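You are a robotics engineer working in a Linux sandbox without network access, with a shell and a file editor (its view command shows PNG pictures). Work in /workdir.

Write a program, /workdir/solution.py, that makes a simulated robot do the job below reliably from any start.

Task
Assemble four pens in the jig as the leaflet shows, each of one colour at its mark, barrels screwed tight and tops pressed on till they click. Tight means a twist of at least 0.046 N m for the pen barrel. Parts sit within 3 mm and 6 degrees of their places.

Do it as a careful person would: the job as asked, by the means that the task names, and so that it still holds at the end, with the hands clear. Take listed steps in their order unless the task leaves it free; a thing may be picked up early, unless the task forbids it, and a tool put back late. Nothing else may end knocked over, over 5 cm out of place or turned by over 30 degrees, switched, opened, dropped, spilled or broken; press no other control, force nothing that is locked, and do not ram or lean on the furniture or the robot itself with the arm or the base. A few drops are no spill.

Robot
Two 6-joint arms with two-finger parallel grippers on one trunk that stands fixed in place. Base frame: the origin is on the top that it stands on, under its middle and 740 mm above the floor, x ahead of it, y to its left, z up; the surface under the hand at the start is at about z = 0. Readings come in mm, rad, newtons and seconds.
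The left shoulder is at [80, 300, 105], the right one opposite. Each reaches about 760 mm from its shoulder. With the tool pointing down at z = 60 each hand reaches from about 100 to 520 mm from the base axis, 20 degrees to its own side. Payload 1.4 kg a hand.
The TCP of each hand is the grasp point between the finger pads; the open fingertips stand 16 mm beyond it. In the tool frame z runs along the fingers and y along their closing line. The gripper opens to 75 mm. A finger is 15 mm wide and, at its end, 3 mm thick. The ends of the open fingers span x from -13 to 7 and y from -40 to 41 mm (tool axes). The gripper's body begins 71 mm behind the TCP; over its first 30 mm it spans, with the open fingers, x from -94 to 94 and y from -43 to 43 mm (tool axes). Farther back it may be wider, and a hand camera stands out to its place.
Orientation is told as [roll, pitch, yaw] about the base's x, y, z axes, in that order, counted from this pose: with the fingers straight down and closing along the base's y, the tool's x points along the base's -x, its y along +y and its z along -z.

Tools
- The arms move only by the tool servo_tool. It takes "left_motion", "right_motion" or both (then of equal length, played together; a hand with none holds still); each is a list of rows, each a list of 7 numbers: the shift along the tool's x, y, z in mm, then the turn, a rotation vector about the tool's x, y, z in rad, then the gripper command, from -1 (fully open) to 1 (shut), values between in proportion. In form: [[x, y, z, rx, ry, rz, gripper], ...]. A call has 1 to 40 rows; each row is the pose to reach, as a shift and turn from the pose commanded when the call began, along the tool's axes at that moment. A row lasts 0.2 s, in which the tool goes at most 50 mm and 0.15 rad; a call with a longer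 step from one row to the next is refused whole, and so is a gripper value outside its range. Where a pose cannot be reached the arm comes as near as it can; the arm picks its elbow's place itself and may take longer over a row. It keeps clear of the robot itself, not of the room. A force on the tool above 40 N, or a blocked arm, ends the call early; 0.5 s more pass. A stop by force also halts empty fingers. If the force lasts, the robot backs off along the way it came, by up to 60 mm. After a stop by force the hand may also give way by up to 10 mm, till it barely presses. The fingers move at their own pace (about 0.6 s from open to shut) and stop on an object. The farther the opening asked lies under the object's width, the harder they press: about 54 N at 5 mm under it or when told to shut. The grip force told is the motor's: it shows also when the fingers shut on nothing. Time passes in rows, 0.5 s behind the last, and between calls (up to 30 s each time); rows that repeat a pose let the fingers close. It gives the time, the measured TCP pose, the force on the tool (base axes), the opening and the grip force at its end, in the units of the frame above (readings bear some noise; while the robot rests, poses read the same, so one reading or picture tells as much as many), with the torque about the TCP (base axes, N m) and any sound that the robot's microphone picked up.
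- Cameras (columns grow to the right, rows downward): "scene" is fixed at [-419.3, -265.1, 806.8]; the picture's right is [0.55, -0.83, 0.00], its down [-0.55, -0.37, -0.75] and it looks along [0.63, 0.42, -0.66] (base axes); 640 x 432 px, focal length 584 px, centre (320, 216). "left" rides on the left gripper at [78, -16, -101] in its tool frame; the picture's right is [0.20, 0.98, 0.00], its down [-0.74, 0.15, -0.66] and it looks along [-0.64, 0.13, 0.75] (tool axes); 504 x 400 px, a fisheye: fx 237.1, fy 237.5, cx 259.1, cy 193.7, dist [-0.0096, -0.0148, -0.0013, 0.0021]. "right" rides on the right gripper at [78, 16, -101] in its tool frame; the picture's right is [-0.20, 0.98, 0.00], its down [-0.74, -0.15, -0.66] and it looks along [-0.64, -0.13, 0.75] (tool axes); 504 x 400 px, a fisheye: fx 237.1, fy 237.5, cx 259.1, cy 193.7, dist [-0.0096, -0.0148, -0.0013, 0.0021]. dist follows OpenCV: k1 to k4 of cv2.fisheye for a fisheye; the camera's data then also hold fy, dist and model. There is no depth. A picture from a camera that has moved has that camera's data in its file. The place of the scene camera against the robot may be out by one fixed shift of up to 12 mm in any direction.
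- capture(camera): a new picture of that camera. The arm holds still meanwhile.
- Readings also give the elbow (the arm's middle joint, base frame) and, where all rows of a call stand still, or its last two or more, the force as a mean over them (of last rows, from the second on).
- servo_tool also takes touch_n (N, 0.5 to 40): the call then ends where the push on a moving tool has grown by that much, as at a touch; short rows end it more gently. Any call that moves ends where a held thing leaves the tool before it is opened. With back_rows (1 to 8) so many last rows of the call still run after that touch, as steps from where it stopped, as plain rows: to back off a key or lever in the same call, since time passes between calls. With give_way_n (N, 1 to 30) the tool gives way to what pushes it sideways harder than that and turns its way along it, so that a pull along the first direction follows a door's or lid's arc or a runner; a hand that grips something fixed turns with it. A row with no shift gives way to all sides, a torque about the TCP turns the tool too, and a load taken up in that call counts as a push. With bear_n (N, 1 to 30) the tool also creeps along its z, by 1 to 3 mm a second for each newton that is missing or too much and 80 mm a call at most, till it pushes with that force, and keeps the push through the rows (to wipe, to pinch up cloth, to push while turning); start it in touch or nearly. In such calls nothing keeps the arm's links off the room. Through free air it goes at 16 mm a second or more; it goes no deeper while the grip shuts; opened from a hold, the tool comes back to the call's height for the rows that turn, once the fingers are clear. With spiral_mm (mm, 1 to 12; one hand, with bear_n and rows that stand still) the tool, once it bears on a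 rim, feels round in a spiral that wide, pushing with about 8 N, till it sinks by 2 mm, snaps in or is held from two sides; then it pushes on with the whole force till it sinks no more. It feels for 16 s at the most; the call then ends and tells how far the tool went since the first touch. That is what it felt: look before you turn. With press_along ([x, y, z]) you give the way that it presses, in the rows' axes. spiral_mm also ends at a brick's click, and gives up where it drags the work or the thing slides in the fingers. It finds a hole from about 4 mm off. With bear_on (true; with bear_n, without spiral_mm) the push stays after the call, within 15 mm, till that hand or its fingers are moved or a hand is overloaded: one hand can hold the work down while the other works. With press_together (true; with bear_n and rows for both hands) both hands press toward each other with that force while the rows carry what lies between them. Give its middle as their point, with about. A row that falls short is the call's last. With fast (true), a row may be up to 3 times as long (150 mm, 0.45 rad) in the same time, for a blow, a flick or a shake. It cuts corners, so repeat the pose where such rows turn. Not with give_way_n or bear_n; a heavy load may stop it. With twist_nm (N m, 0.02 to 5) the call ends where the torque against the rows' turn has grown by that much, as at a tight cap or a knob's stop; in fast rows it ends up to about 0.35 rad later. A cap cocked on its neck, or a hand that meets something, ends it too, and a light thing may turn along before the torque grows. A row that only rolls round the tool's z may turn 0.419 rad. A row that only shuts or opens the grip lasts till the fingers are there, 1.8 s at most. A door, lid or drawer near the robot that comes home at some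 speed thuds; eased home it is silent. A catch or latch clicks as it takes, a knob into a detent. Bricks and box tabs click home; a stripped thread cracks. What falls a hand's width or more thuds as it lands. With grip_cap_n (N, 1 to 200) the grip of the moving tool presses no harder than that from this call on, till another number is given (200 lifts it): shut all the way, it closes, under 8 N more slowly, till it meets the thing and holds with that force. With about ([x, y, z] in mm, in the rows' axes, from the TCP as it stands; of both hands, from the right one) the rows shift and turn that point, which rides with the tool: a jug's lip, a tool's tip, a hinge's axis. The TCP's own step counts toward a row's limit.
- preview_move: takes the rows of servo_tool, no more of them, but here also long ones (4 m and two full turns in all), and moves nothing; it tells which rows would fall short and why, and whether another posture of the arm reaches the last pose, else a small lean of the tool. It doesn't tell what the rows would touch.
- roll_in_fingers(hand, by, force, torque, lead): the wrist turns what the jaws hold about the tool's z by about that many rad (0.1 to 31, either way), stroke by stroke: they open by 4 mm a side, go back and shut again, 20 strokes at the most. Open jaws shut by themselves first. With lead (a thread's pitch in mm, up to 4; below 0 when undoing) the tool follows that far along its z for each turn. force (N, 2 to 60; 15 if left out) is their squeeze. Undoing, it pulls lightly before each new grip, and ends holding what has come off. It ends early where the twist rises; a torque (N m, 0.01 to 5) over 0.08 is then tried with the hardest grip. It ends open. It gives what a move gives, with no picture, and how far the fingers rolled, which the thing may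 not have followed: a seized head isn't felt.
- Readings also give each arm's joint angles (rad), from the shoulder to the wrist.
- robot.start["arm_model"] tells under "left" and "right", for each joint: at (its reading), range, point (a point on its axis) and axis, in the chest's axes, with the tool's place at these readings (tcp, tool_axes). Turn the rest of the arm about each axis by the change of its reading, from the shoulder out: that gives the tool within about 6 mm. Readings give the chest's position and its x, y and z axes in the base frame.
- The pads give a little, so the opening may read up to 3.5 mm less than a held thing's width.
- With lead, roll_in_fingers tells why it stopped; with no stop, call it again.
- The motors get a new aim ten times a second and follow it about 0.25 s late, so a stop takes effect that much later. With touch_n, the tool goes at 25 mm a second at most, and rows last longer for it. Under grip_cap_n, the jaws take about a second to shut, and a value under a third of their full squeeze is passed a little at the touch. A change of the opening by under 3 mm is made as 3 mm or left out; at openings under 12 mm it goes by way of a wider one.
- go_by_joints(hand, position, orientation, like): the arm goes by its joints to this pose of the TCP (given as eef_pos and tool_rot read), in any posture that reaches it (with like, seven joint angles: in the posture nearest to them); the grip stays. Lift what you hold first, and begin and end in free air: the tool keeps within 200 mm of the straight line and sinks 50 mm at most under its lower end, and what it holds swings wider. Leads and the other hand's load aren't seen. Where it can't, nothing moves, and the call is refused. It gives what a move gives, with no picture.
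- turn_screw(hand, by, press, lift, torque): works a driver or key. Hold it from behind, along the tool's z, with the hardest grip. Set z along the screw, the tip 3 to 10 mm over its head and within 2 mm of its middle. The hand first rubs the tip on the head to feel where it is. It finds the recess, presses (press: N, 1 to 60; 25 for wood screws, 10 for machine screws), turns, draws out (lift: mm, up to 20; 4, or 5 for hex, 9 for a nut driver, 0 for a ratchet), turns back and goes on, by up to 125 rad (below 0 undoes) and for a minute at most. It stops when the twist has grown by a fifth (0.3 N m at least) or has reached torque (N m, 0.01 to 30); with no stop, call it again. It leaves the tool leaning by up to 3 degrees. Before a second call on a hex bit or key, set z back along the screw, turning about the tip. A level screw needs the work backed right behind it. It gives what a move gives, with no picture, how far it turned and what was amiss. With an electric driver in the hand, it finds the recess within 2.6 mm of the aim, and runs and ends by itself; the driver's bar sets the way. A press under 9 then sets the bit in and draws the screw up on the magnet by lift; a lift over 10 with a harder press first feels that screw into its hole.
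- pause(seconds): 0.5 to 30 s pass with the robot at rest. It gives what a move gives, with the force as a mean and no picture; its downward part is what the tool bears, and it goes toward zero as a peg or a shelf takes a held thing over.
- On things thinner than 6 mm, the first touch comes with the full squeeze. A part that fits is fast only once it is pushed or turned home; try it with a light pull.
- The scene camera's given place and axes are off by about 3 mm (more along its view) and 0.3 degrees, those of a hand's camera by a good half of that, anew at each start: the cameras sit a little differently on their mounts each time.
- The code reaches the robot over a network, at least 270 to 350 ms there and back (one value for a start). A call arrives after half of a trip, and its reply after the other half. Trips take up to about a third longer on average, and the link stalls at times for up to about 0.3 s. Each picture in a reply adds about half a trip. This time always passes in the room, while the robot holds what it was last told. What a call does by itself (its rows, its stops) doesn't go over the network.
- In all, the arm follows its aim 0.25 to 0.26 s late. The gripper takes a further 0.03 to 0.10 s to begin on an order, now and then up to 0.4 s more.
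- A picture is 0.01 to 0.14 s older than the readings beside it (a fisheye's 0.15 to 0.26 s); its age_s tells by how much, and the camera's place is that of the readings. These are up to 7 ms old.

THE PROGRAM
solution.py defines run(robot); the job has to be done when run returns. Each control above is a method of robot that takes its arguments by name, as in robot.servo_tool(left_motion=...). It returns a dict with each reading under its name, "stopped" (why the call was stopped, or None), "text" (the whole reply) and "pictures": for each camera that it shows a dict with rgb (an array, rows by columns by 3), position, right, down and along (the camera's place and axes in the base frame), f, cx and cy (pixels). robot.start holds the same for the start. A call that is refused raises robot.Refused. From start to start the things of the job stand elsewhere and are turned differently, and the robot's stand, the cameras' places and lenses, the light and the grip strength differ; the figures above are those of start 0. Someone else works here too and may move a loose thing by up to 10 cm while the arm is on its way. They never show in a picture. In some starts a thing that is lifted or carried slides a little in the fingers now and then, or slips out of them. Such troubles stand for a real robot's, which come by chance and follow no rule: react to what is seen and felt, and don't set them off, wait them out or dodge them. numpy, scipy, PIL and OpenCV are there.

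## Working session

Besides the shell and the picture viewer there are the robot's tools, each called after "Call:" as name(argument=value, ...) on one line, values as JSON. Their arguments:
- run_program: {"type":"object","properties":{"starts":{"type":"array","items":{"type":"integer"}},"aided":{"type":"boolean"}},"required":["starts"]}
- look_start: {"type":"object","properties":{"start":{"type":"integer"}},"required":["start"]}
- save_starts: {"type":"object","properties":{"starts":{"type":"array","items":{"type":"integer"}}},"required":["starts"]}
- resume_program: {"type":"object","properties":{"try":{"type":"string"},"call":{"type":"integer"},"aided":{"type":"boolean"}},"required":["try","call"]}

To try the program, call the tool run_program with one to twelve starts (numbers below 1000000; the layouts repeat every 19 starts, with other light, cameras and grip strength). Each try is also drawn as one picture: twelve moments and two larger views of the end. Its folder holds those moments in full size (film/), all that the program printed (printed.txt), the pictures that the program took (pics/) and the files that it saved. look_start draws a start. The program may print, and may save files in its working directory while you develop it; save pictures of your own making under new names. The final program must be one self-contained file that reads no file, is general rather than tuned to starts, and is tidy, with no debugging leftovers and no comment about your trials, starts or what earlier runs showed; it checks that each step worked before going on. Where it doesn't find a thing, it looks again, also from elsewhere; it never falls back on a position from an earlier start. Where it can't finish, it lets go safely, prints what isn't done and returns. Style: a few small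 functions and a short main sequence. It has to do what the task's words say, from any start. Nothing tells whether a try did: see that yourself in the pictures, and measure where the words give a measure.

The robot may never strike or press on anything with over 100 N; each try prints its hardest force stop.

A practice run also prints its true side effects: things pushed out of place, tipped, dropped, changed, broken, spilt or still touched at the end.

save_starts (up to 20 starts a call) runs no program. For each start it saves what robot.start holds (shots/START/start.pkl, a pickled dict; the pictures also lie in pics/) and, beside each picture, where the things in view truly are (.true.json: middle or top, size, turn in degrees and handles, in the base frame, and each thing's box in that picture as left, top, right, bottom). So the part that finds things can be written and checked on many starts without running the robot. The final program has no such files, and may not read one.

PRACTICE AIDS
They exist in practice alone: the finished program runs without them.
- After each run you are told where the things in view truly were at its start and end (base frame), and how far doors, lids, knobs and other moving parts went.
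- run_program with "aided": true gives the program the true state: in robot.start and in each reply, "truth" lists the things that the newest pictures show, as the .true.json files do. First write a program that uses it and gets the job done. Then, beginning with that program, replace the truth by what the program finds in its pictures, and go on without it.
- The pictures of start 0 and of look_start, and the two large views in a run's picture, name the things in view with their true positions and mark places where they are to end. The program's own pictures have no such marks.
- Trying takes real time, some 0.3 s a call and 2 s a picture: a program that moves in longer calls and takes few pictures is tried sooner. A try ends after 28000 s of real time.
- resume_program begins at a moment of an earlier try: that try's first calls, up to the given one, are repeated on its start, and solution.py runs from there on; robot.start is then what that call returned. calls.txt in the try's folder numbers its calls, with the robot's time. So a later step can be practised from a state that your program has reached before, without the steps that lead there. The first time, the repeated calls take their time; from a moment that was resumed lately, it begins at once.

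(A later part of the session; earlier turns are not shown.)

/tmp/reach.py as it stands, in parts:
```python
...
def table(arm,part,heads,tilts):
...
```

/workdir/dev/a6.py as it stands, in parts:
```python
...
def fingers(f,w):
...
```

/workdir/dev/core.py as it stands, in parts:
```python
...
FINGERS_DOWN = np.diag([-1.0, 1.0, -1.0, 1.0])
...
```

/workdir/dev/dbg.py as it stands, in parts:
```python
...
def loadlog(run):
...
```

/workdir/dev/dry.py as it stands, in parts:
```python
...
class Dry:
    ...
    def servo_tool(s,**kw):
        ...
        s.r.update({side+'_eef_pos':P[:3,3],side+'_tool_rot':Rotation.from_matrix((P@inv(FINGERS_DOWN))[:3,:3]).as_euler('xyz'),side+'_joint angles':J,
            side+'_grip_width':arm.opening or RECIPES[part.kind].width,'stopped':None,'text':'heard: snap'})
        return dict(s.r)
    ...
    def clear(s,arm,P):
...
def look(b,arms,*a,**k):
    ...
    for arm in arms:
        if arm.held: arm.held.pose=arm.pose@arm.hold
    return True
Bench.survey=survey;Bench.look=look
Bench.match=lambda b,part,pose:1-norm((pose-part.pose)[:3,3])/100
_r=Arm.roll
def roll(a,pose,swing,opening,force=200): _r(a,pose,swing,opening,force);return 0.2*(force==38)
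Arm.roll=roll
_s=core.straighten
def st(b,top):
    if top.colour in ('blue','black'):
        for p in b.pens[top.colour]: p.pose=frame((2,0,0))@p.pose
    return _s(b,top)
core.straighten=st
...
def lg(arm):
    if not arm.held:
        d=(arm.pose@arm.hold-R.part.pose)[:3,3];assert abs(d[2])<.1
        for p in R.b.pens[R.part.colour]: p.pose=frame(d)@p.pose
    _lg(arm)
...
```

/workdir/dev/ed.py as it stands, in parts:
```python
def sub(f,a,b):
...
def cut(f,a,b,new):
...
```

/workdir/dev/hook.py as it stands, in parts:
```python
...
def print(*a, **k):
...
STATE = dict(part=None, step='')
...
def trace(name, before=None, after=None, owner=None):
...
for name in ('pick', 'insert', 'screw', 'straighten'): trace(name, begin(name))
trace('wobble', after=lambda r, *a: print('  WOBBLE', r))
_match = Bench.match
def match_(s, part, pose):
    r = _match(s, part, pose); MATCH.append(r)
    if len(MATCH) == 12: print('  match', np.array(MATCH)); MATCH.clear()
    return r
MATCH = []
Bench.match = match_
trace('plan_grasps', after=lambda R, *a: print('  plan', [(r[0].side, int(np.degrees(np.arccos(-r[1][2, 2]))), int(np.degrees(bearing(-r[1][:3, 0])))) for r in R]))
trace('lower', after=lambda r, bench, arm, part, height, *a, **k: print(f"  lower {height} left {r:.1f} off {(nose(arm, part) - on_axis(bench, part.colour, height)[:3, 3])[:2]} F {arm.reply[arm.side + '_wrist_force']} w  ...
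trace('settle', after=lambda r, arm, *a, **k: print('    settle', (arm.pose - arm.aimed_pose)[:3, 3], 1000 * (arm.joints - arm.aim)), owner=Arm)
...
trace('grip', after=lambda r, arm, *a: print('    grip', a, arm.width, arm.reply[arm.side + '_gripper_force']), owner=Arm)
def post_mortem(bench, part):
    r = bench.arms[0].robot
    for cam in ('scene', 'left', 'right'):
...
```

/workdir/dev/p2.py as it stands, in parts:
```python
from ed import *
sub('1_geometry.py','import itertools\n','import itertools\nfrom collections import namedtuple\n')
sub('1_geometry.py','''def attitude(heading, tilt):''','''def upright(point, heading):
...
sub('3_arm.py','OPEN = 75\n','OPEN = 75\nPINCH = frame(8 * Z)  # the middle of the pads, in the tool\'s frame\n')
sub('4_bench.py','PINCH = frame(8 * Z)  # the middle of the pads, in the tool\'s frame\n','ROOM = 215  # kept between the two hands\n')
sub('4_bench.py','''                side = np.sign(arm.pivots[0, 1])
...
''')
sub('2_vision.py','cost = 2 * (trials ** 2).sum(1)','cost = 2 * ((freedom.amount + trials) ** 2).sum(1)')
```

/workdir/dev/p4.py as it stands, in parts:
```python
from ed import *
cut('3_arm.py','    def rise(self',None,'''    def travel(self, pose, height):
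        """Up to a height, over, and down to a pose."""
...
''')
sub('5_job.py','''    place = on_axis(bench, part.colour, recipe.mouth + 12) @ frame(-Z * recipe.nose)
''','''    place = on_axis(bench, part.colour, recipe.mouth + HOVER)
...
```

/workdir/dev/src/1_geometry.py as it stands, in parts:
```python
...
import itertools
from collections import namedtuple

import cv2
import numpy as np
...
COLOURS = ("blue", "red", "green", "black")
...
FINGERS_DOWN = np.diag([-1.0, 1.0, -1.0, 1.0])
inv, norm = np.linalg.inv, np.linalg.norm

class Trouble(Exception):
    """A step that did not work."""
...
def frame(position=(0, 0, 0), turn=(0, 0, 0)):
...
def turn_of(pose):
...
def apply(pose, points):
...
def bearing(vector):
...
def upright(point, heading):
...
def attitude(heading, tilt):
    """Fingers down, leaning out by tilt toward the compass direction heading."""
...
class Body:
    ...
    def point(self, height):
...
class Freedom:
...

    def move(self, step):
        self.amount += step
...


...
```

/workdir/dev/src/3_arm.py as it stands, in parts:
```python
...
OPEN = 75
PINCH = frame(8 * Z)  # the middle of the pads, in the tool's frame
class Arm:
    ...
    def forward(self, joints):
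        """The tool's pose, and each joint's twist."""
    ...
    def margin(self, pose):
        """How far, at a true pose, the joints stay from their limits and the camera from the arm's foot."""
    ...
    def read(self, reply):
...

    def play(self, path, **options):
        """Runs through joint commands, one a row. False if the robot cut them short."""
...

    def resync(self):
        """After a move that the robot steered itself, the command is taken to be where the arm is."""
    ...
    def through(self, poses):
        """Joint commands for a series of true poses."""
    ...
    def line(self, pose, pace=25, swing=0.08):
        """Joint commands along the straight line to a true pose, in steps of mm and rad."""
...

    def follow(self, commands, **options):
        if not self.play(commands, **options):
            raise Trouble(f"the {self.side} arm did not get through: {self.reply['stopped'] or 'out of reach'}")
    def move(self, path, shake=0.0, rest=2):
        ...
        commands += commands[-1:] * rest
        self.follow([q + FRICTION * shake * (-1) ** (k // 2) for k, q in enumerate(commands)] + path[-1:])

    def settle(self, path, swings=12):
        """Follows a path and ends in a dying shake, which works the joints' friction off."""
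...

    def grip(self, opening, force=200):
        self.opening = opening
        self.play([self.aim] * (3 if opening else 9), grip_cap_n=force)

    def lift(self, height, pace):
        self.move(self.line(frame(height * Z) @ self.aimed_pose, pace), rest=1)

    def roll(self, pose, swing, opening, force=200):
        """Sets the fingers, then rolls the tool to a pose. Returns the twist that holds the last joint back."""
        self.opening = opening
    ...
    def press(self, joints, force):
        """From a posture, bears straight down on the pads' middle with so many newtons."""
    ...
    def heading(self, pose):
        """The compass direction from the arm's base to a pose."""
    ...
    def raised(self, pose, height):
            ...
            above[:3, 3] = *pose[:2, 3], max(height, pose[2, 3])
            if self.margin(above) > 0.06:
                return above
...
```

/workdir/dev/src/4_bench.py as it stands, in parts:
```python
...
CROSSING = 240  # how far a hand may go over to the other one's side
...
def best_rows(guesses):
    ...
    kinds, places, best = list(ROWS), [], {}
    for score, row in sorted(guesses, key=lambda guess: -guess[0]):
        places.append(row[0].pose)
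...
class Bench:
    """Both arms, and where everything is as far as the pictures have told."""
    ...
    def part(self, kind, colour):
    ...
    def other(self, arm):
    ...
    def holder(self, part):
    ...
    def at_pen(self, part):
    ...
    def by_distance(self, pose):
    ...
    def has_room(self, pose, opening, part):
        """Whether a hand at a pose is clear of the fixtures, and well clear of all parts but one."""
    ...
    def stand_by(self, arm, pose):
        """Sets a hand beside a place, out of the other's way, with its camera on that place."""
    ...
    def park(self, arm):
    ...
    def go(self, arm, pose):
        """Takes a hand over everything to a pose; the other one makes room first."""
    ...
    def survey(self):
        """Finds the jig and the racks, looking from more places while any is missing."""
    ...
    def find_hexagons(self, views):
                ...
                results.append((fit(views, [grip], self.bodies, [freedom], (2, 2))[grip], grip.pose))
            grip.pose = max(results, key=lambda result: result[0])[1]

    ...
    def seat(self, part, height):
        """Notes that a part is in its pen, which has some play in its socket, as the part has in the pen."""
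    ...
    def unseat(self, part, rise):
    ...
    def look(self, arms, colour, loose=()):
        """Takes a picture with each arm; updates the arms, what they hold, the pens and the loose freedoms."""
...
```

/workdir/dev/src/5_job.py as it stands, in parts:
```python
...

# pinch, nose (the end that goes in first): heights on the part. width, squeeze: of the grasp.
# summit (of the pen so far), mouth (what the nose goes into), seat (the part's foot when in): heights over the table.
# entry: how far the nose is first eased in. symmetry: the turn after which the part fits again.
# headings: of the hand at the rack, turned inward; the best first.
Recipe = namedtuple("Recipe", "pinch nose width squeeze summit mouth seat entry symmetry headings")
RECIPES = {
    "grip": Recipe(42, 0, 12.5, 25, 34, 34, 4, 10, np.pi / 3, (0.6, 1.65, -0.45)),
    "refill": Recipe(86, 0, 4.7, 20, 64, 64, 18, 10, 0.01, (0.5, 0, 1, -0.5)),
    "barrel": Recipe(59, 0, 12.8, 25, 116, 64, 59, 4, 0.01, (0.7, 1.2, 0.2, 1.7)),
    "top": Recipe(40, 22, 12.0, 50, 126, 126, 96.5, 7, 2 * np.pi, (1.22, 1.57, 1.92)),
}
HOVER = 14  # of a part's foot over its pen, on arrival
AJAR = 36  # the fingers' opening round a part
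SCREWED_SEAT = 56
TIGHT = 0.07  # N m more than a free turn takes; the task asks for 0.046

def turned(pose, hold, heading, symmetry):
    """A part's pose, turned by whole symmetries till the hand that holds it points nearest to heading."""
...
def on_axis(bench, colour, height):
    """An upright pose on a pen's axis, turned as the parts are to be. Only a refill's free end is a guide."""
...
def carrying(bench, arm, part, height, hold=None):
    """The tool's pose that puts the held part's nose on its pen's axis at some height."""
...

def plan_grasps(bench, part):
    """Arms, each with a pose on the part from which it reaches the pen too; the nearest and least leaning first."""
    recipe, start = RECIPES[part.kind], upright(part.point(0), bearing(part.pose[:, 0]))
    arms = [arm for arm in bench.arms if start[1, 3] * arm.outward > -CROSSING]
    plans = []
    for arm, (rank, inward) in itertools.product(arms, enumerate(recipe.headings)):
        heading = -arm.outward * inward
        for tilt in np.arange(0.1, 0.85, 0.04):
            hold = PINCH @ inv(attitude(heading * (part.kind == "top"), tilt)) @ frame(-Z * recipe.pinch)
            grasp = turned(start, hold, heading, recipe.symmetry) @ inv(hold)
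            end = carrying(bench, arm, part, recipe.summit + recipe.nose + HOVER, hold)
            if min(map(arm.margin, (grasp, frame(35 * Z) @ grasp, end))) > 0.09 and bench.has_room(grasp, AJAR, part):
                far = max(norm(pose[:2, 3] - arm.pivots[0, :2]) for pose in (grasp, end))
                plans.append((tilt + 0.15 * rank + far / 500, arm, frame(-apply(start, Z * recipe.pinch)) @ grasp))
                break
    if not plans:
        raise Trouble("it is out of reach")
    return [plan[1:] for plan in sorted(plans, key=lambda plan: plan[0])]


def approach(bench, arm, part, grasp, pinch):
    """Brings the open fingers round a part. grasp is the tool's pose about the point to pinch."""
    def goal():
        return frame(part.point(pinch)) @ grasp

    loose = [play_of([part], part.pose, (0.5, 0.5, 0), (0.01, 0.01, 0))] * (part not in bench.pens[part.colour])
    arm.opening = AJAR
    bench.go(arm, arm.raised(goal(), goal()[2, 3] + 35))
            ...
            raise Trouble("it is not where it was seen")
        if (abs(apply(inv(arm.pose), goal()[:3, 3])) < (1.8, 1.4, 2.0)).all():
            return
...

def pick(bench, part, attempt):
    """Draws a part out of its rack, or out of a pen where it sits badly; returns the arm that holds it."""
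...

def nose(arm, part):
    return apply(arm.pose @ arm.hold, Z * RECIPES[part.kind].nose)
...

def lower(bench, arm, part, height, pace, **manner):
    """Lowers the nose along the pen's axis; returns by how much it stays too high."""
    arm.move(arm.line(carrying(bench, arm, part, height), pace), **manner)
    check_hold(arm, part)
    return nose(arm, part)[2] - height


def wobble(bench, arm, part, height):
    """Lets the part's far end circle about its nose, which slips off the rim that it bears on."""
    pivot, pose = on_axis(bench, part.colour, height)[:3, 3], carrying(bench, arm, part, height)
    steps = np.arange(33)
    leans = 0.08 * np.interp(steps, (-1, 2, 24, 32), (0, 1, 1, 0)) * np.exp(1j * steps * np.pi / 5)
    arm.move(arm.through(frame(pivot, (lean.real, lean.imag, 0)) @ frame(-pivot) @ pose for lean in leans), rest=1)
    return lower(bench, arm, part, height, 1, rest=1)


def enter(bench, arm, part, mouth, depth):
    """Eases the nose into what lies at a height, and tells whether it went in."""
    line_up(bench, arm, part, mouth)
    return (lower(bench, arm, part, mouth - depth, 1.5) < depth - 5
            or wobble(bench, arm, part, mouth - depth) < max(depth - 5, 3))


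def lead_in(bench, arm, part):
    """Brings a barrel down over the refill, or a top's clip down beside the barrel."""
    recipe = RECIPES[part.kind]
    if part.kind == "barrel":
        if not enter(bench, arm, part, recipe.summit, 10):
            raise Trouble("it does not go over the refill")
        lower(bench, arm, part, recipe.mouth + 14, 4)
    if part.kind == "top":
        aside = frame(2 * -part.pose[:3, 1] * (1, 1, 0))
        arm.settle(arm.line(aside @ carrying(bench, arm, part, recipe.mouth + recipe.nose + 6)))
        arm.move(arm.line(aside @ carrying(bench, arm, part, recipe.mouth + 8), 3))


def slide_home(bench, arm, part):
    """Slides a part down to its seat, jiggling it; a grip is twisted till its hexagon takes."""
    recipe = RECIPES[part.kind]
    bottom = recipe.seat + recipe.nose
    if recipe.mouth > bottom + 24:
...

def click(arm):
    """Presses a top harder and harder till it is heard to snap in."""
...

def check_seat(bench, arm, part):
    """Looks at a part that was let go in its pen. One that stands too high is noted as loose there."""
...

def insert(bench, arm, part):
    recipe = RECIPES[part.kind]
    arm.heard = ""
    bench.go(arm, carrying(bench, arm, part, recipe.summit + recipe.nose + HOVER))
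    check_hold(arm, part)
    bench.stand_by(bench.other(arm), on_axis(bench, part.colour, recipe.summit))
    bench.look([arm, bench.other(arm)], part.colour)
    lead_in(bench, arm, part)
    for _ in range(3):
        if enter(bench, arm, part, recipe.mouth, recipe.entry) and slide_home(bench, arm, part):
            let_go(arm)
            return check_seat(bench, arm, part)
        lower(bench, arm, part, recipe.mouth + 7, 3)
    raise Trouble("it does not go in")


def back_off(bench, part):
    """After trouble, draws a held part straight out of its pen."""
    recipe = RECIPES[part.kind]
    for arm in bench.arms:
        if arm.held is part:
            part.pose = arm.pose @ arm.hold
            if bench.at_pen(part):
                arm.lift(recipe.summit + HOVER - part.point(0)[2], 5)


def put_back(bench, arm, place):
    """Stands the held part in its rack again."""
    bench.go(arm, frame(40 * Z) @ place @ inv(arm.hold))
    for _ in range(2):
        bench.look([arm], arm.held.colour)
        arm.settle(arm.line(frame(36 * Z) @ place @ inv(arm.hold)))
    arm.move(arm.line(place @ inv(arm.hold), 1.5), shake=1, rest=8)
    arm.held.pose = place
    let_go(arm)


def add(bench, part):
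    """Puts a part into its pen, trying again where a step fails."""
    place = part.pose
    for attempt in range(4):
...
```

```bash
cd /workdir/dev; grep "SCREW blue" -A60 ../runs/017_start25/trace.txt | grep "roll 0" | cut -c1-130; grep "SCREW red" -A40 ../runs/017_start25/trace.txt | grep "roll 0" | cut -c1-130 | tail -5; python3 - <<'EOF'
from dbg import *
C=loadlog('017_start25')['calls']
k=[i for i,c in enumerate(C) if c[1].get('fast') and c[1].get('grip_cap_n')==38][3]
print(C[k][2]['text'][:1500])
EOF
```

```text
    roll 0 (28,) -0.105 [0.84 1.13 1.55] [  1.  -6.   1.   1.  10. -10.] 12.6 26.8
    roll 0 (28,) -0.1 [ 0.56 -0.91  0.97] [  3.  -5.   1.  -3.   1. -10.] 12.6 23.7
    roll 0 (28,) -0.114 [0.94 0.42 0.36] [ -0.  -1.   0.  -1.   4. -11.] 12.6 25.6
    roll 0 (28,) -0.079 [ 0.41 -0.29  1.94] [ 6. -3. -3.  4.  9. -8.] 12.6 28.3
    roll 0 (28,) -0.137 [1.01 0.01 0.77] [  0.  -1.  -2.   1.   3. -14.] 12.6 28.7
    roll 0 (28,) -0.152 [0.71 0.22 2.1 ] [  1.  -5.  -3.   4.   4. -15.] 12.6 25.3
    roll 0 (28,) -0.066 [0.54 0.54 0.99] [ 1. -5.  2. -1.  5. -7.] 12.6 25.2
    roll 0 (38,) -0.01 [0.22 0.03 1.08] [  2. -10.   5.  -6.   3.  -1.] 12.2 34.0
    roll 0 (38,) -0.053 [0.91 1.05 1.58] [-3. -3. -3.  3.  3. -5.] 12.6 31.2
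    roll 0 (38,) -0.067 [0.6  0.85 1.44] [-2. -7.  1. -1.  2. -7.] 12.6 29.9
    roll 0 (38,) -0.056 [0.47 0.55 1.43] [-1. -6.  0. -0.  2. -6.] 12.2 30.9
    roll 0 (38,) -0.033 [0.78 1.05 1.49] [-1. -6.  0. -0.  6. -3.] 12.2 31.0
    roll 0 (38,) -0.101 [0.92 1.04 1.23] [ -4.  -5.   0.  -0.   2. -10.] 12.6 29.9
    roll 0 (38,) -0.095 [1.   0.74 1.21] [-3. -4. -1.  1.  2. -9.] 12.2 29.8
    roll 0 (38,) -0.104 [0.94 1.25 1.95] [ -4.  -8.  -0.   1.   3. -10.] 12.6 29.1
    roll 0 (38,) -0.048 [0.57 0.54 0.94] [-1. -6.  2. -3.  2. -5.] 12.2 33.3
    roll 0 (38,) -0.081 [0.84 1.25 1.57] [-4. -9.  3. -2.  3. -8.] 12.2 33.4
    roll 0 (38,) -0.101 [0.91 0.74 1.77] [ -4.  -7.  -0.  -0.   1. -10.] 12.2 34.7
    roll 0 (38,) -0.061 [1.14 1.16 0.97] [-5. -1. -3.  2.  2. -6.] 12.2 34.0
    roll 0 (38,) -0.077 [0.82 1.05 1.54] [-3. -7.  1. -1.  2. -8.] 12.2 31.6
    roll 0 (28,) -0.141 [ 0.13 -0.5   2.13] [  3.  -9.   1.  -0.   2. -14.] 12.6 24.5
    roll 0 (28,) -0.146 [ 0.33 -0.71  0.87] [  2.  -3.  -0.   0.   1. -15.] 12.6 25.0
    roll 0 (28,) -0.112 [ 0.19 -0.2   1.17] [  1. -10.   6.  -6.   0. -11.] 12.6 25.9
    roll 0 (28,) -0.178 [ 0.42 -0.42  0.68] [ -2.  -8.   4.  -5.  -4. -18.] 12.6 26.3
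    roll 0 (28,) -0.135 [0.7  0.29 0.24] [  1.  -4.   4.  -3.   5. -14.] 12.6 27.5
    roll 0 (28,) -0.149 [0.42 0.25 1.34] [ -0. -10.   7.  -5.   1. -15.] 12.6 25.3
    roll 0 (28,) -0.139 [ 0.95 -0.66  0.21] [  1.   1.  -1.  -0.   3. -14.] 12.9 26.2
    roll 0 (28,) -0.124 [ 0.32 -0.53  1.74] [  3.  -4.  -2.   2.   4. -12.] 12.6 27.2
    roll 0 (28,) -0.167 [0.72 0.24 0.57] [ -0.  -6.   5.  -4.   2. -17.] 12.6 25.6
    roll 0 (28,) -0.112 [ 0.2  -1.14  0.85] [  3.  -1.  -1.  -0.   2. -11.] 12.6 28.0
time: 1414.0
left_eef_pos: [283.4, 211.5, 117.0]
left_tool_rot: [-0.038, 0.063, -1.852]
left_wrist_force: [4.3, -1.4, 2.4]
left_mean force: [4.8, -1.9, 2.7]
left_ft_torque: [0.02, 0.0, 0.11]
left_grip_width: 12.2
left_gripper_force: 30.9
left_joint angles: [0.586, -0.038, 0.0, 1.908, 1.326, 1.62, -1.264]
left_elbow: [67.9, 293.9, 369.0]
right_eef_pos: [260.2, -257.4, 201.7]
right_tool_rot: [0.073, -0.405, 0.011]
right_wrist_force: [0.2, 0.3, -0.1]
right_mean force: [-0.1, -0.1, -0.32]
right_ft_torque: [-0.01, -0.01, 0.04]
right_grip_width: 35.7
right_gripper_force: 0.0
right_joint angles: [0.169, -0.412, 0.0, 1.848, 1.295, 1.56, 0.145]
right_elbow: [-24.8, -313.9, 346.8]
left joints allow a turn about the tool's z of: [0.698, -3.491]
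chest position: [0.1, -0.0, 105.0]
chest axes: [[1.0, 0.0, 0.0], [0.0, 1.0, 0.0], [0.0, 0.0, 1.0]]
```

```bash
cd /workdir/dev; cat > /tmp/e3.py <<'EOF'
import sys;sys.path.insert(0,'/workdir/dev')
from ed import *
G,V,A,B,J='1_geometry.py','2_vision.py','3_arm.py','4_bench.py','5_job.py'
sub(G,"from collections import namedtuple\n","from collections import namedtuple\nfrom contextlib import suppress\n")
cut(A,"    def play(self","    def resync(",'''    def play(self, commands, **options):
        """Runs through joint commands, one a row."""
        commands = np.clip(commands, self.limits[0] + 0.01, self.limits[1] - 0.01)
        for batch in np.split(commands, range(40, len(commands), 40)):
            poses = [self.forward(joints)[0] for joints in batch]
            steps = [inv(self.command) @ pose for pose in poses]
            rows = [np.r_[s[:3, 3], turn_of(s), 1 - 2 * self.opening / OPEN].tolist() for s in steps]
            try:
                self.read(self.robot.servo_tool(**{self.side + "_motion": rows}, **options))
            except self.robot.Refused as refusal:
                raise Trouble(str(refusal)) from refusal
            self.command, self.aim = poses[-1], batch[-1]
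            if self.reply["stopped"] or "out of reach" in self.reply["text"]:
                self.resync()
                raise Trouble(f"the {self.side} arm did not get through: {self.reply['stopped'] or 'out of reach'}")

''')
cut(A,"    def follow(self","    def move(","")
s=open('src/'+A).read().replace("self.follow(","self.play(");open('src/'+A,'w').write(s)
cut(A,"    def grip(self","    def lift(",'''    def grip(self, opening, force=200):
        """Opens the fingers, or shuts them and waits till they press."""
        self.opening = opening
        for _ in range(3):
            self.play([self.aim] * (3 if opening else 9), grip_cap_n=force)
            if opening or self.reply[self.side + "_gripper_force"] > 3:
                return

''')
sub(A,"if self.margin(above) > 0.06:","if self.margin(above) > 0.04 + 0.02 * (lean < 0.5):") if 0 else None
cut(J,"# pinch, nose","HOVER =",'''# pinch, nose (the end that goes in first): heights on the part. width, squeeze: of the grasp.
# summit (of the pen so far), mouth (what the nose goes into), seat (the part's foot when in): heights over the table.
# slack: the difference in height that tells in from out. symmetry: the turn after which the part fits again.
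# headings: of the hand at the rack, turned inward; the best first.
Recipe = namedtuple("Recipe", "pinch nose width squeeze summit mouth seat slack symmetry headings")
RECIPES = {
    "grip": Recipe(42, 0, 12.5, 25, 34, 34, 4, 5, np.pi / 3, (0.6, 1.65, -0.45)),
    "refill": Recipe(86, 0, 4.7, 20, 64, 64, 18, 5, 0.01, (0.5, 0, 1, -0.3, -0.5)),
    "barrel": Recipe(59, 0, 12.8, 25, 116, 64, 59, 2.7, 0.01, (0.7, 1.2, 0.2, 1.7)),
    "top": Recipe(41.5, 22, 12.0, 50, 126, 126, 96.5, 3.5, 2 * np.pi, (1.22, 1.57, 1.92)),
}
''')
sub(J,"TIGHT = 0.07  # N m more than a free turn takes; the task asks for 0.046","TIGHT = 0.055  # N m more than a free turn takes; the task asks for 0.046")
cut(J,"def plan_grasps(","def approach(",'''def plan_grasps(bench, part):
    """Arms, each with a pose on the part from which it reaches the pen too; the nearest and least leaning first."""
    recipe, start = RECIPES[part.kind], upright(part.point(0), bearing(part.pose[:, 0]))

    def choices(arm, heading):
        for tilt in np.arange(0.1, 0.85, 0.04):
            hold = PINCH @ inv(attitude(heading * (part.kind == "top"), tilt)) @ frame(-Z * recipe.pinch)
            grasp = turned(start, hold, heading, recipe.symmetry) @ inv(hold)
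            end = carrying(bench, arm, part, recipe.summit + recipe.nose + HOVER, hold)
            cramp = max(0.09 - min(map(arm.margin, (grasp, frame(35 * Z) @ grasp, end))), 0)
            if cramp < 0.05 and bench.has_room(grasp, AJAR, part):
                far = max(norm(pose[:2, 3] - arm.pivots[0, :2]) for pose in (grasp, end))
                yield tilt + far / 500 + 20 * cramp, frame(-apply(start, Z * recipe.pinch)) @ grasp
                if not cramp:
                    return

    plans = []
    for arm, (rank, inward) in itertools.product(bench.arms, enumerate(recipe.headings)):
        if start[1, 3] * arm.outward > -CROSSING:
            best = sorted(choices(arm, -arm.outward * inward), key=first)[:1]
            plans += [(cost + 0.15 * rank, arm, grasp) for cost, grasp in best]
    if not plans:
        raise Trouble("it is out of reach")
    return [plan[1:] for plan in sorted(plans, key=first)]


''')
sub(G,"inv, norm = np.linalg.inv, np.linalg.norm","inv, norm, first = np.linalg.inv, np.linalg.norm, itemgetter(0)")
sub(G,"from contextlib import suppress\n","from contextlib import suppress\nfrom operator import itemgetter\n")
sub(B,"sorted(guesses, key=lambda guess: -guess[0])","sorted(guesses, key=first, reverse=True)")
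sub(B,"max(results, key=lambda result: result[0])","max(results, key=first)")
sub(J,"< (1.8, 1.4, 2.0)).all()","< (1.8, 1.4, 1.6)).all()")
cut(J,"def pick(","def nose(",'''def at_thread(bench, part):
    """Whether a barrel is down at its grip. Lifted far from there, it might take the grip along."""
    return part.kind == "barrel" and bench.at_pen(part) and part.point(0)[2] < RECIPES["barrel"].mouth + 15


def draw_out(bench, arm, part):
    """Lifts a held part straight out of its rack or its pen."""
    if not bench.at_pen(part):
        arm.lift(36, 6)
    elif not at_thread(bench, part):
        arm.lift(RECIPES[part.kind].summit + HOVER - part.point(0)[2], 5)


def pick(bench, part, attempt):
    """Takes a part from its rack, or from a pen where it sits badly; returns the arm that holds it."""
    recipe, plans = RECIPES[part.kind], plan_grasps(bench, part)
    arm, grasp = plans[attempt % len(plans)]
    approach(bench, arm, part, grasp, recipe.pinch)
    take(arm, part, recipe.squeeze)
    arm.held = part
    draw_out(bench, arm, part)
    check_hold(arm, part)
    return arm


''')
cut(J,"def lower(","def click(",'''def lower(bench, arm, part, height, pace, **manner):
    """Moves the nose along the pen's axis toward a height; returns the height that it gets to."""
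    arm.move(arm.line(carrying(bench, arm, part, height), pace), **manner)
    check_hold(arm, part)
    return nose(arm, part)[2]


def feel(bench, arm, part, height):
    """Rubs the nose round on the rim that it bears on, out and back in a spiral, so that it can drop in."""
    pose, steps = carrying(bench, arm, part, height) @ arm.hold, np.arange(61)
    shifts = np.interp(steps, (0, 36, 60), (0.3, 2.5, 0)) * np.exp(1j * steps * np.pi / 4)
    twists = 0.2 * np.sin(steps * np.pi / 10)
    arm.move(arm.through(frame((shift.real, shift.imag, 0)) @ pose @ frame(turn=Z * twist) @ inv(arm.hold)
                         for shift, twist in zip(shifts, twists)), shake=0.8)


def enter(bench, arm, part, mouth):
    """Eases the nose into what lies at a height, and tells whether it went in."""
    def sinks():
        return lower(bench, arm, part, mouth - 9, 1.5) < mouth - RECIPES[part.kind].slack

    line_up(bench, arm, part, mouth)
    if not sinks():
        feel(bench, arm, part, mouth - 3)
        return sinks()
    return True


def lead_in(bench, arm, part):
    """Brings a barrel down over the refill, or a top's clip down beside the barrel."""
    recipe = RECIPES[part.kind]
    if part.kind == "barrel":
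        if not enter(bench, arm, part, recipe.summit):
            raise Trouble("it does not go over the refill")
        lower(bench, arm, part, recipe.mouth + 14, 4)
    if part.kind == "top":
        aside = frame(2 * -part.pose[:3, 1] * (1, 1, 0))
        arm.settle(arm.line(aside @ carrying(bench, arm, part, recipe.mouth + recipe.nose + 6)))
        arm.move(arm.line(aside @ carrying(bench, arm, part, recipe.mouth + 8), 3))


def slide_home(bench, arm, part):
    """Slides a part down to its seat, jiggling it; a grip is twisted till its hexagon takes."""
    recipe = RECIPES[part.kind]
    bottom = recipe.seat + recipe.nose
    if recipe.mouth > bottom + 24:
        lower(bench, arm, part, bottom + 14, 4)
    lower(bench, arm, part, bottom - 4, 1.5, shake=0.6, rest=6)
    for angle in (0, 0.1, -0.1, 0.25, -0.25, 0.5, -0.5) if part.kind == "grip" else ():
        if nose(arm, part)[2] > bottom + 3:
            pose = carrying(bench, arm, part, bottom - 4) @ arm.hold @ frame(turn=Z * angle) @ inv(arm.hold)
            arm.move(arm.line(pose, swing=0.03), shake=1, rest=10)
    return click(arm) if part.kind == "top" else nose(arm, part)[2] < bottom + recipe.slack


''')
cut(J,"def check_seat(",None,'''def insert(bench, arm, part):
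    recipe, far = RECIPES[part.kind], not at_thread(bench, part)
    if far:
        bench.go(arm, carrying(bench, arm, part, recipe.summit + recipe.nose + HOVER))
        check_hold(arm, part)
    bench.stand_by(bench.other(arm), on_axis(bench, part.colour, recipe.summit))
    bench.look([arm, bench.other(arm)], part.colour)
    if far:
        lead_in(bench, arm, part)
    for _ in range(3):
        if enter(bench, arm, part, recipe.mouth) and slide_home(bench, arm, part):
            return let_go(arm)
        lower(bench, arm, part, recipe.mouth + 7, 3)
    raise Trouble("it does not go in")


def sits(bench, part):
    """Whether a part is seen to sit in its pen. One that stands too high is noted as loose there."""
    recipe, pen = RECIPES[part.kind], bench.pens[part.colour]
    if part not in pen and bench.at_pen(part) and not bench.holder(part):
        bench.seat(part, recipe.seat)
        bench.look(bench.by_distance(part.pose), part.colour)
        score, rise = max((match(bench.views, part, frame(rise * Z) @ part.pose, bench.bodies), rise)
                          for rise in range(0, 24, 2))
        snapped = any("snap" in arm.heard for arm in bench.arms)
        if not (snapped if part.kind == "top" else score > 0.3 and rise < recipe.slack):
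            bench.unseat(part, rise)
    return part in pen


def add(bench, part, attempt):
    if not sits(bench, part):
        for arm in bench.arms:
            arm.heard = ""
        insert(bench, bench.holder(part) or pick(bench, part, attempt), part)
        if not sits(bench, part):
            raise Trouble("it does not sit right")


def screw(bench, barrel, attempt):
    """Turns a barrel down in strokes, till the fingers slip on it at more than the twist that is asked.

    The first strokes tell what a free turn takes; if it may be tight already, they are made with open fingers."""
    socket, idle = bench.socket(barrel.colour), 4 * (attempt > 0)

    def grasp(roll, height):
        return frame(apply(socket, Z * height)) @ attitude(arm.heading(socket) + roll, tilt) @ inv(PINCH)

    for tilt, arm in itertools.product(np.arange(0, 0.4, 0.04), bench.by_distance(socket)):
        if arm.margin(grasp(0, 109)) > 0.07:
            break
    bench.park(bench.other(arm))
    approach(bench, arm, barrel, attitude(arm.heading(socket), tilt) @ inv(PINCH), 50)
    twists = []
    for stroke in range(-idle, 16):
        arm.roll(grasp(1.45, 109), 0.26, 32)
        twists.append(arm.roll(grasp(-1.45, 106), 0.2, 32 * (stroke < 0), np.interp(stroke, (6, 7, 12), (28, 38, 48))))
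        tight = stroke >= 8 and np.mean(twists[-3:]) - np.median(twists[:5]) > TIGHT
        if tight:
            break
    arm.roll(grasp(0, 109), 0.26, AJAR)
    bench.seat(barrel, SCREWED_SEAT)
    if not tight:
        raise Trouble("it does not get tight")


def straighten(bench, top, attempt):
    """Sets a finished pen upright within the play of its socket."""
    pinch = RECIPES["top"].pinch
    place = apply(bench.socket(top.colour), Z * top.point(pinch)[2])
    if norm((top.point(pinch) - place)[:2]) < 1.5 + 0.2 * attempt:
        return
    arm, grasp = plan_grasps(bench, top)[0]
    approach(bench, arm, top, grasp, pinch)
    take(arm, top, 15)
    for _ in range(4):
        arm.settle(arm.line(frame(place) @ grasp @ PINCH @ frame(-apply(arm.hold, pinch * Z))))
        if norm((apply(arm.pose @ arm.hold, pinch * Z) - place)[:2]) < 0.7:
            break
    let_go(arm)
    bench.stand_by(bench.other(arm), top.pose)
    bench.look([arm, bench.other(arm)], top.colour)
    if norm((top.point(pinch) - place)[:2]) > 1.7 + 0.2 * attempt:
        raise Trouble("its pen leans")


def cap(bench, top, attempt):
    add(bench, top, attempt)
    straighten(bench, top, attempt)


def back_off(bench):
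    """After trouble, draws a held part out of its pen and lets go of anything else in the fingers."""
    for arm in bench.arms:
        if arm.held:
            arm.held.pose = arm.pose @ arm.hold
        if not arm.opening and (not arm.held or at_thread(bench, arm.held)):
            let_go(arm)
        elif arm.held:
            draw_out(bench, arm, arm.held)


def put_back(bench, arm, place):
    """Stands the held part in its rack again."""
    try:
        bench.go(arm, frame(40 * Z) @ place @ inv(arm.hold))
        for _ in range(2):
            bench.look([arm], arm.held.colour)
            arm.settle(arm.line(frame(36 * Z) @ place @ inv(arm.hold)))
        arm.move(arm.line(place @ inv(arm.hold), 1.5), shake=1, rest=8)
    finally:
        arm.held.pose = place
        let_go(arm)


def persist(step, bench, part):
    """Tries a step a few times and tells whether it worked."""
    place = part.pose
    for attempt in range(6):
        try:
            step(bench, part, attempt)
            return True
        except Trouble as trouble:
            print(f"{part}: {trouble}")
            with suppress(Trouble):
                back_off(bench)
    if bench.holder(part):
        with suppress(Trouble):
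            put_back(bench, bench.holder(part), place)
    return False


def assemble(bench):
    """The leaflet's steps, each for all four pens. Returns the pens that got stuck, with the step."""
    stuck = {}
    for step, kind in (add, "grip"), (add, "refill"), (add, "barrel"), (screw, "barrel"), (cap, "top"):
        rack = bench.rows[kind][0].pose
        for colour in sorted(COLOURS, key=lambda colour: -norm((bench.socket(colour) - rack)[:2, 3])):
            if colour not in stuck and not persist(step, bench, bench.part(kind, colour)):
                stuck[colour] = f"{'tightening' if step is screw else 'fitting'} its {kind}"
    return stuck


def run(robot):
    bench = Bench(robot)
    try:
        bench.survey()
        stuck = assemble(bench)
    except Trouble as trouble:
        stuck = dict.fromkeys(COLOURS, f"the start: {trouble}")
    for arm in bench.arms:
        arm.opening = OPEN
        with suppress(Trouble):
            bench.park(arm)
    for colour, step in stuck.items():
        print(f"Not done: the {colour} pen, from {step}")
    if not stuck:
        print("All four pens are assembled.")
''')
EOF
python3 /tmp/e3.py
python3 - <<'EOF'
s=open('/workdir/dev/hook.py').read()
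s=s.replace("trace('wobble', after=lambda r, *a: print('  WOBBLE', r))","trace('feel', after=lambda r, bench, arm, part, *a: print('  FEEL', nose(arm, part)))")
s=s.replace("""_match = Bench.match
def match_(s, part, pose):
    r = _match(s, part, pose); MATCH.append(r)
    if len(MATCH) == 12: print('  match', np.array(MATCH)); MATCH.clear()
    return r
MATCH = []
Bench.match = match_
""","""_match = match
def match(views, part, pose, bodies):
    r = _match(views, part, pose, bodies)
    if sys._getframe(2).f_code.co_name == 'sits': MATCH.append(r)
    if len(MATCH) == 12: print('  match', np.array(MATCH)); MATCH.clear()
    return r
MATCH = []
""")
s=s.replace('lower {height} left {r:.1f}','lower {height} got {r:.1f}')
s=s.replace("def post_mortem(bench, part):\n","def post_mortem(bench):\n    part = STATE['part']\n")
open('/workdir/dev/hook.py','w').write(s)
s=open('/workdir/dev/dry.py').read()
s=s.replace("Bench.match=lambda b,part,pose:1-norm((pose-part.pose)[:3,3])/100","core.match=lambda v,part,pose,b:1-norm((pose-part.pose)[:3,3])/100")
s=s.replace("0.2*(force==38)","0.2*(force>=38)").replace("def st(b,top):","def st(b,top,n):").replace("return _s(b,top)","return _s(b,top,n)")
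s=s.replace("side+'_grip_width':","side+'_gripper_force':10,side+'_grip_width':")
s=s.replace("if not arm.held:\n        d=","if arm.held: arm.held.pose=arm.pose@arm.hold\n    else:\n        d=")
open('/workdir/dev/dry.py','w').write(s)
EOF
python3 build.py hook.py; (python3 dry.py 0 2 4 > /tmp/o1 2>&1 & python3 dry.py 1 3 5 > /tmp/o2 2>&1; wait); cat /tmp/o1 /tmp/o2 | cut -c1-900
```

```text
All four pens are assembled.
(0, 0) time 1391 calls 413 pics 152 l6/-60 l6/-27 l6/-11 l6/-64 l15/-0 l10/-29 l6/-29 l6/-29 r24/40 r17/40 r13/40 r13/40 r22/70 l10/-70 r15/70 r13/70 r10/70 r10/70
    {'limit': (51.7, 'left', 'black grip'), 'hands': (224.8, 'right', 'blue top'), 'reachx': (576.2, 'left', 'None'), 'gap fixtureTrue': (-6.8, ('left', '[238.4 -62.3  42.7]', '[212.2  20.    0. ]', True), 'black grip'), 'gap grip': (8.6, ('left', '[218.  204.1  56.4]', '[266. 205.   3.]', False), 'green grip'), 'gap refill': (6.5, ('left', '[311.9 206.3  44.8]', '[316. 265.   3.]', False), 'red grip'), 'gap barrel': (9.0, ('left', '[239.5 100.4 117.5]', '[241.  48.  59.]', False), 'blue barrel'), 'gap fixtureFalse': (-4.9, ('right', '[ 312.5 -232.3   56.2]', '[ 291. -230.    0.]', False), 'black top'), 'gap top': (14.7, ('right', '[240.8  47.  181.2]', '[241.   48.   96.5]', False), 'green top')}
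All four pens are assembled.
(-50, 0) time 1419 calls 416 pics 152 l6/-109 l6/-57 l6/-20 l6/-43 l13/-29 l8/-29 l6/-29 l6/-0 l17/-40 r15/40 r13/40 r10/40 r19/90 l10/-70 r15/70 r10/70 r10/70 r10/70
    {'limit': (39.6, 'left', 'blue top'), 'hands': (223.8, 'left', 'blue barrel'), 'reachx': (526.2, 'left', 'None'), 'gap fixtureTrue': (-6.4, ('left', '[188.7 -61.9  43.2]', '[162.2  20.    0. ]', True), 'black grip'), 'gap grip': (11.8, ('left', '[213.1 207.1  49.8]', '[266. 205.   3.]', False), 'green grip'), 'gap refill': (6.6, ('left', '[311.9 206.5  44.8]', '[316. 265.   3.]', False), 'red grip'), 'gap barrel': (9.4, ('left', '[188.6 100.9 117.6]', '[191.  48.  59.]', False), 'blue barrel'), 'gap fixtureFalse': (-4.5, ('right', '[ 312.2 -232.7   56. ]', '[ 241. -230.    0.]', False), 'red top'), 'gap top': (14.8, ('right', '[190.7  47.2 181.5]', '[191.   48.   96.5]', False), 'green top')}
All four pens are assembled.
(50, 0) time 1380 calls 413 pics 152 l6/-8 l6/-31 l6/-6 l6/-27 l17/-29 l13/-29 l8/-29 l6/-29 r26/40 r19/40 r15/40 r13/40 r26/70 l10/-70 r17/70 r15/70 r13/70 r13/70
    {'limit': (46.7, 'right', 'black barrel'), 'hands': (223.4, 'right', 'blue top'), 'reachx': (568.2, 'left', 'green grip'), 'gap fixtureTrue': (-6.6, ('left', '[288.4  -6.6  43.3]', '[262.2  20.    0. ]', True), 'green grip'), 'gap grip': (14.1, ('left', '[288.4  -6.6  43.3]', '[291. -64.   4.]', True), 'green grip'), 'gap refill': (8.3, ('left', '[261.9 206.5  45.5]', '[266. 265.   3.]', False), 'black grip'), 'gap barrel': (7.9, ('right', '[295.1  -2.  117.6]', '[291.  48.  56.]', False), 'green barrel'), 'gap fixtureFalse': (-4.8, ('right', '[ 412.6 -232.2   54.5]', '[ 341. -230.    0.]', False), 'black top'), 'gap top': (12.6, ('right', '[ 311.6 -233.8   55.3]', '[ 266. -230.   15.]', False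), 'blue top')}
All four pens are assembled.
(50, -50) time 1382 calls 414 pics 152 l15/-15 l6/-58 l6/-27 l6/-35 l24/-29 l15/-29 l13/-29 l8/-29 r19/40 r15/40 r13/40 r13/40 r19/70 l13/-70 r15/70 r13/70 r10/70 r10/70
    {'limit': (46.8, 'right', 'red barrel'), 'hands': (224.8, 'left', 'black refill'), 'reachx': (585.4, 'right', 'green barrel'), 'gap fixtureTrue': (-6.5, ('left', '[288.5  -0.6  43.4]', '[262.2 -30.    0. ]', True), 'red grip'), 'gap grip': (12.1, ('left', '[362.7 157.2  43.7]', '[316. 155.   3.]', False), 'green grip'), 'gap refill': (9.4, ('left', '[313.4 157.9  52.4]', '[316. 215.   3.]', False), 'red grip'), 'gap barrel': (9.2, ('left', '[290.8  51.  116.5]', '[291.  -2.  59.]', False), 'blue barrel'), 'gap fixtureFalse': (-4.7, ('right', '[ 312.4 -281.7   56.3]', '[ 341. -280.    0.]', False), 'black top'), 'gap top': (13.7, ('right', '[ 412.1 -282.5   54.4]', '[ 366. -280.   15.]', False), 'blue top')}
All four pens are assembled.
(50, 100) time 1418 calls 419 pics 152 l6/-50 l6/-16 l6/-53 l6/-36 l10/-29 l6/-29 l6/-29 l6/-29 l15/-40 l10/-40 r26/40 l15/-40 l22/-70 l13/-70 l15/-70 r24/70 r17/70 l13/-70
    {'limit': (47.9, 'left', 'red refill'), 'hands': (221.8, 'left', 'blue top'), 'reachx': (567.4, 'left', 'blue grip'), 'gap fixtureTrue': (-5.7, ('left', '[288.6  37.4  44.2]', '[262.2 120.    0. ]', True), 'black grip'), 'gap grip': (9.1, ('left', '[269.4 305.   56.2]', '[316. 305.   3.]', False), 'black grip'), 'gap refill': (6.0, ('left', '[311.7 305.2  45.1]', '[316. 365.   3.]', False), 'green grip'), 'gap barrel': (9.2, ('left', '[289.9 144.8 116.6]', '[291.  92.  59.]', False), 'red barrel'), 'gap fixtureFalse': (-4.7, ('right', '[ 412.6 -133.4   53.8]', '[ 341. -130.    0.]', False), 'black top'), 'gap top': (13.9, ('left', '[ 311.5 -130.5   60.1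]', '[ 266. -130.   15.]', False), 'blue top')}
All four pens are assembled.
(0, 50) time 1416 calls 417 pics 152 l6/-57 l6/-60 l6/-57 l6/-21 l10/-29 l8/-29 l6/-29 l6/-29 l17/-40 l13/-40 r17/40 r13/40 l26/-70 l10/-70 r22/70 r15/70 r13/70 r13/70
    {'limit': (46.8, 'right', 'black barrel'), 'hands': (222.8, 'left', 'blue barrel'), 'reachx': (568.1, 'left', 'blue grip'), 'gap fixtureTrue': (-6.0, ('left', '[238.6 -12.2  43.9]', '[212.2  70.    0. ]', True), 'black grip'), 'gap grip': (12.5, ('left', '[218.9 254.8  57.3]', '[266. 255.   3.]', False), 'black grip'), 'gap refill': (7.1, ('left', '[361.9 255.8  44.2]', '[366. 315.   3.]', False), 'blue grip'), 'gap barrel': (9.2, ('left', '[239.4  94.5 117.5]', '[241.  42.  59.]', False), 'red barrel'), 'gap top': (13.1, ('left', '[ 260.6 -179.6   59.5]', '[ 216. -180.   15.]', False), 'blue top'), 'gap fixtureFalse': (-4.9, ('right', '[ 362.4 -183.    55. ]', '[ 291. -180.    0.]', False), 'green top')}
```

```bash
cd /workdir/dev; grep -A30 "PICK blue top" ../runs/017_start29/trace.txt | grep -v "truth\|settle" | cut -c1-230 | head -24; python3 - <<'EOF'
from dbg import *
C=loadlog('017_start29')['calls']
for i,c in enumerate(C):
    if 'out of reach' in c[2].get('text','') or c[2].get('stopped'):
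        print(i,[l for l in c[2]['text'].splitlines() if l.startswith('right') and ('pos' in l or 'rot' in l or 'joint' in l or 'reach' in l or 'elbow' in l)],len(c[1]['right_motion']))
EOF
```

```text
PICK blue top call 442 robot 1302.9 real 1601
  plan [('right', 19, 89), ('right', 21, 109), ('left', 30, -70), ('left', 30, -90), ('left', 33, -110)]
  look 77 call 446 sup 17/478 miss [14.76 -1.12 32.32] foot 15.0 lean [-0. -0.] off [ -5.  14.  -6. -30.  42. -12.] sock  TRUE ([155.0, -232.0, 42.0], -90.0, 0, [15.0, 69.0])
   TEXT 447 ["right hand out of reach, approached as far as the arm can: row 3 (row 3: the arm would meet the robot's body; short by 9.0 mm and 0.0 rad)"]
blue top: the right arm did not get through: out of reach
PICK blue top call 450 robot None real 1615
  plan [('right', 19, 89), ('right', 21, 109), ('left', 30, -70), ('left', 30, -90), ('left', 33, -110)]
blue top: the right arm cannot reach over [ 165. -235.]
PICK blue top call 453 robot None real 1620
  plan [('right', 19, 89), ('right', 21, 109), ('left', 30, -70), ('left', 30, -90), ('left', 33, -110)]
  look 80 call 459 sup 23/144 miss [ 9.12  2.28 28.66] foot 15.0 lean [ 0. -0.] off [ -1.  -4.  24. -59.  -9.  30.] sock  TRUE ([155.0, -232.0, 42.0], -90.0, 0, [15.0, 69.0])
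  look 81 call 461 sup 22/144 miss [-0.24 -0.29  1.25] foot 15.0 lean [0. 0.] off [ -2.  -6.  28. -63.  -8.  31.] sock  TRUE ([155.0, -232.0, 42.0], -90.0, 0, [15.0, 69.0])
    grip (0, 50) 11.9 53.0
INSERT blue top call 463 robot 1354.1 real 1648
  look 82 call 471 sup 17/1418 miss [-4.2   3.25 42.14] lean [-0.01  0.01] hold [-0.63 -0.04  1.92] [-0.51 -0.  ] pen [-0.32  0.7 ] foot 146.1 TRUE ([176.0, 104.0, 174.0], -89.0, 1, [147.0, 201.0])
  look 83 call 477 sup 19/1383 miss [-1.2  -0.91  4.92] lean [-0.  0.] hold [-0.75 -0.02  2.26] [-0.51 -0.  ] pen [-0.02  1.71] foot 108.9 TRUE ([179.0, 102.0, 137.0], -89.0, 0, [110.0, 164.0])
  look 84 call 480 sup 20/1381 miss [ 0.56 -0.66  4.87] lean [-0.01  0.  ] hold [-0.86  0.    2.45] [-0.51 -0.  ] pen [-0.2   2.68] foot 108.8 TRUE ([181.0, 104.0, 137.0], -89.0, 1, [109.0, 164.0])
  lower 119 left 0.7 off [-0.76  0.72] F [-0.8, 1.0, -0.4] w 11.9
  lower 114.5 left 5.2 off [ 2.57 -3.22] F [-3.4, 2.5, -0.7] w 11.9
    press 14 [1.4, -0.8, 13.4] [ 2.  6.  1. 12. 10. -4.] 
   TEXT 484 ['heard: snap']
    press 22 [1.9, -3.2, 18.3] [ 0. 12. 11. 22. 13. -7.] heard: snap
    press 0 [-1.7, 1.5, 0.1] [-2. -3.  3.  8. -6.  0.] heard: snap
    grip (36,) 35.7 0.0
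446 ['right_eef_pos: [150.9, -230.5, 71.7]', 'right_tool_rot: [0.039, -0.378, 1.562]', 'right_joint angles: [0.468, -0.717, 0.0, 2.482, 1.234, 1.216, -1.077]', 'right_elbow: [-76.9, -369.1, 304.0]', "right hand out of reach, approached as far as the arm can: row 3 (row 3: the arm would meet the robot's body; short by 9.0 mm and 0.0 rad)", "right joints allow a turn about the tool's z of: [0.175, 0.0]"] 28
```

```bash
cd /workdir/dev; cat > /tmp/foot.py <<'EOF'
import sys;sys.path.insert(0,'/workdir/dev')
from dbg import *
R=[]
for run in ('017_start29','015_start3','015_start10','017_start19','017_start33','015_start13'):
    C=loadlog(run)['calls']
    for i,(n,kw,r) in enumerate(C):
        if n!='servo_tool': continue
        s='left' if 'left_motion' in kw else 'right';sg=1 if s=='left' else -1
        P=frame(r[s+'_eef_pos'],Rotation.from_euler('xyz',r[s+'_tool_rot']).as_rotvec())@FINGERS_DOWN
        pts=apply(P,[[94,43,-71],[94,-43,-71],[-94,43,-71],[-94,-43,-71],[78,-16*sg,-101]])
        d=norm(pts-np.c_[np.tile((60,300*sg),(5,1)),np.minimum(pts[:,2],105)],axis=1)
        R.append((d[:4].min(),d[4],run,i,s,'out of reach' in r['text'],P[:3,3],pts[d.argmin()]))
for r in sorted(R,key=lambda r:r[0])[:14]: print(*[np.round(x,0) if not isinstance(x,(str,bool)) else x for x in r])
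print()
for r in sorted(R,key=lambda r:r[1])[:6]+[r for r in R if r[5]]: print(*[np.round(x,0) if not isinstance(x,(str,bool)) else x for x in r])
EOF
python3 /tmp/foot.py
```

```text
54.0 108.0 015_start3 333 right False [ 153. -161.   70.] [  91. -258.  120.]
55.0 108.0 015_start3 331 right False [ 153. -161.   70.] [  91. -258.  120.]
55.0 100.0 017_start29 329 right False [ 152. -162.   70.] [  99. -265.  120.]
55.0 100.0 017_start29 331 right False [ 152. -162.   70.] [  99. -265.  120.]
55.0 100.0 015_start10 305 right False [ 152. -163.   71.] [ 100. -265.  120.]
55.0 100.0 015_start10 307 right False [ 152. -162.   71.] [ 100. -265.  121.]
57.0 106.0 017_start33 161 left False [203. 261.  94.] [ 98. 305. 147.]
57.0 106.0 017_start33 163 left False [203. 260.  94.] [ 98. 305. 147.]
58.0 104.0 017_start19 165 left False [201. 265.  95.] [ 97. 308. 150.]
58.0 105.0 017_start19 163 left False [201. 264.  95.] [ 97. 307. 150.]
59.0 125.0 015_start10 73 left False [157. 212.  53.] [ 55. 243. 119.]
59.0 125.0 015_start10 71 left False [157. 212.  53.] [ 55. 243. 119.]
65.0 128.0 015_start3 66 left False [154. 201.  53.] [ 49. 236. 113.]
65.0 128.0 015_start3 68 left False [154. 201.  53.] [ 50. 236. 113.]

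67.0 93.0 017_start29 446 right True [ 151. -230.   72.] [ 110. -344.  105.]
78.0 98.0 017_start19 78 left False [205. 211.  53.] [103. 237. 121.]
78.0 98.0 017_start19 80 left False [205. 211.  54.] [103. 237. 121.]
55.0 100.0 017_start29 329 right False [ 152. -162.   70.] [  99. -265.  120.]
55.0 100.0 017_start29 331 right False [ 152. -162.   70.] [  99. -265.  120.]
55.0 100.0 015_start10 305 right False [ 152. -163.   71.] [ 100. -265.  120.]
67.0 93.0 017_start29 446 right True [ 151. -230.   72.] [ 110. -344.  105.]
223.0 256.0 015_start3 140 left True [176. 475. 180.] [ 56. 498. 207.]
426.0 453.0 015_start3 145 right True [175. 236. 160.] [138. 117. 148.]
428.0 455.0 015_start3 149 right True [175. 238. 162.] [137. 119. 149.]
216.0 249.0 015_start10 147 left True [176. 466. 178.] [ 56. 490. 207.]
425.0 449.0 015_start10 152 right True [174. 236. 159.] [147. 113. 155.]
427.0 450.0 015_start10 156 right True [175. 237. 159.] [147. 115. 154.]
```

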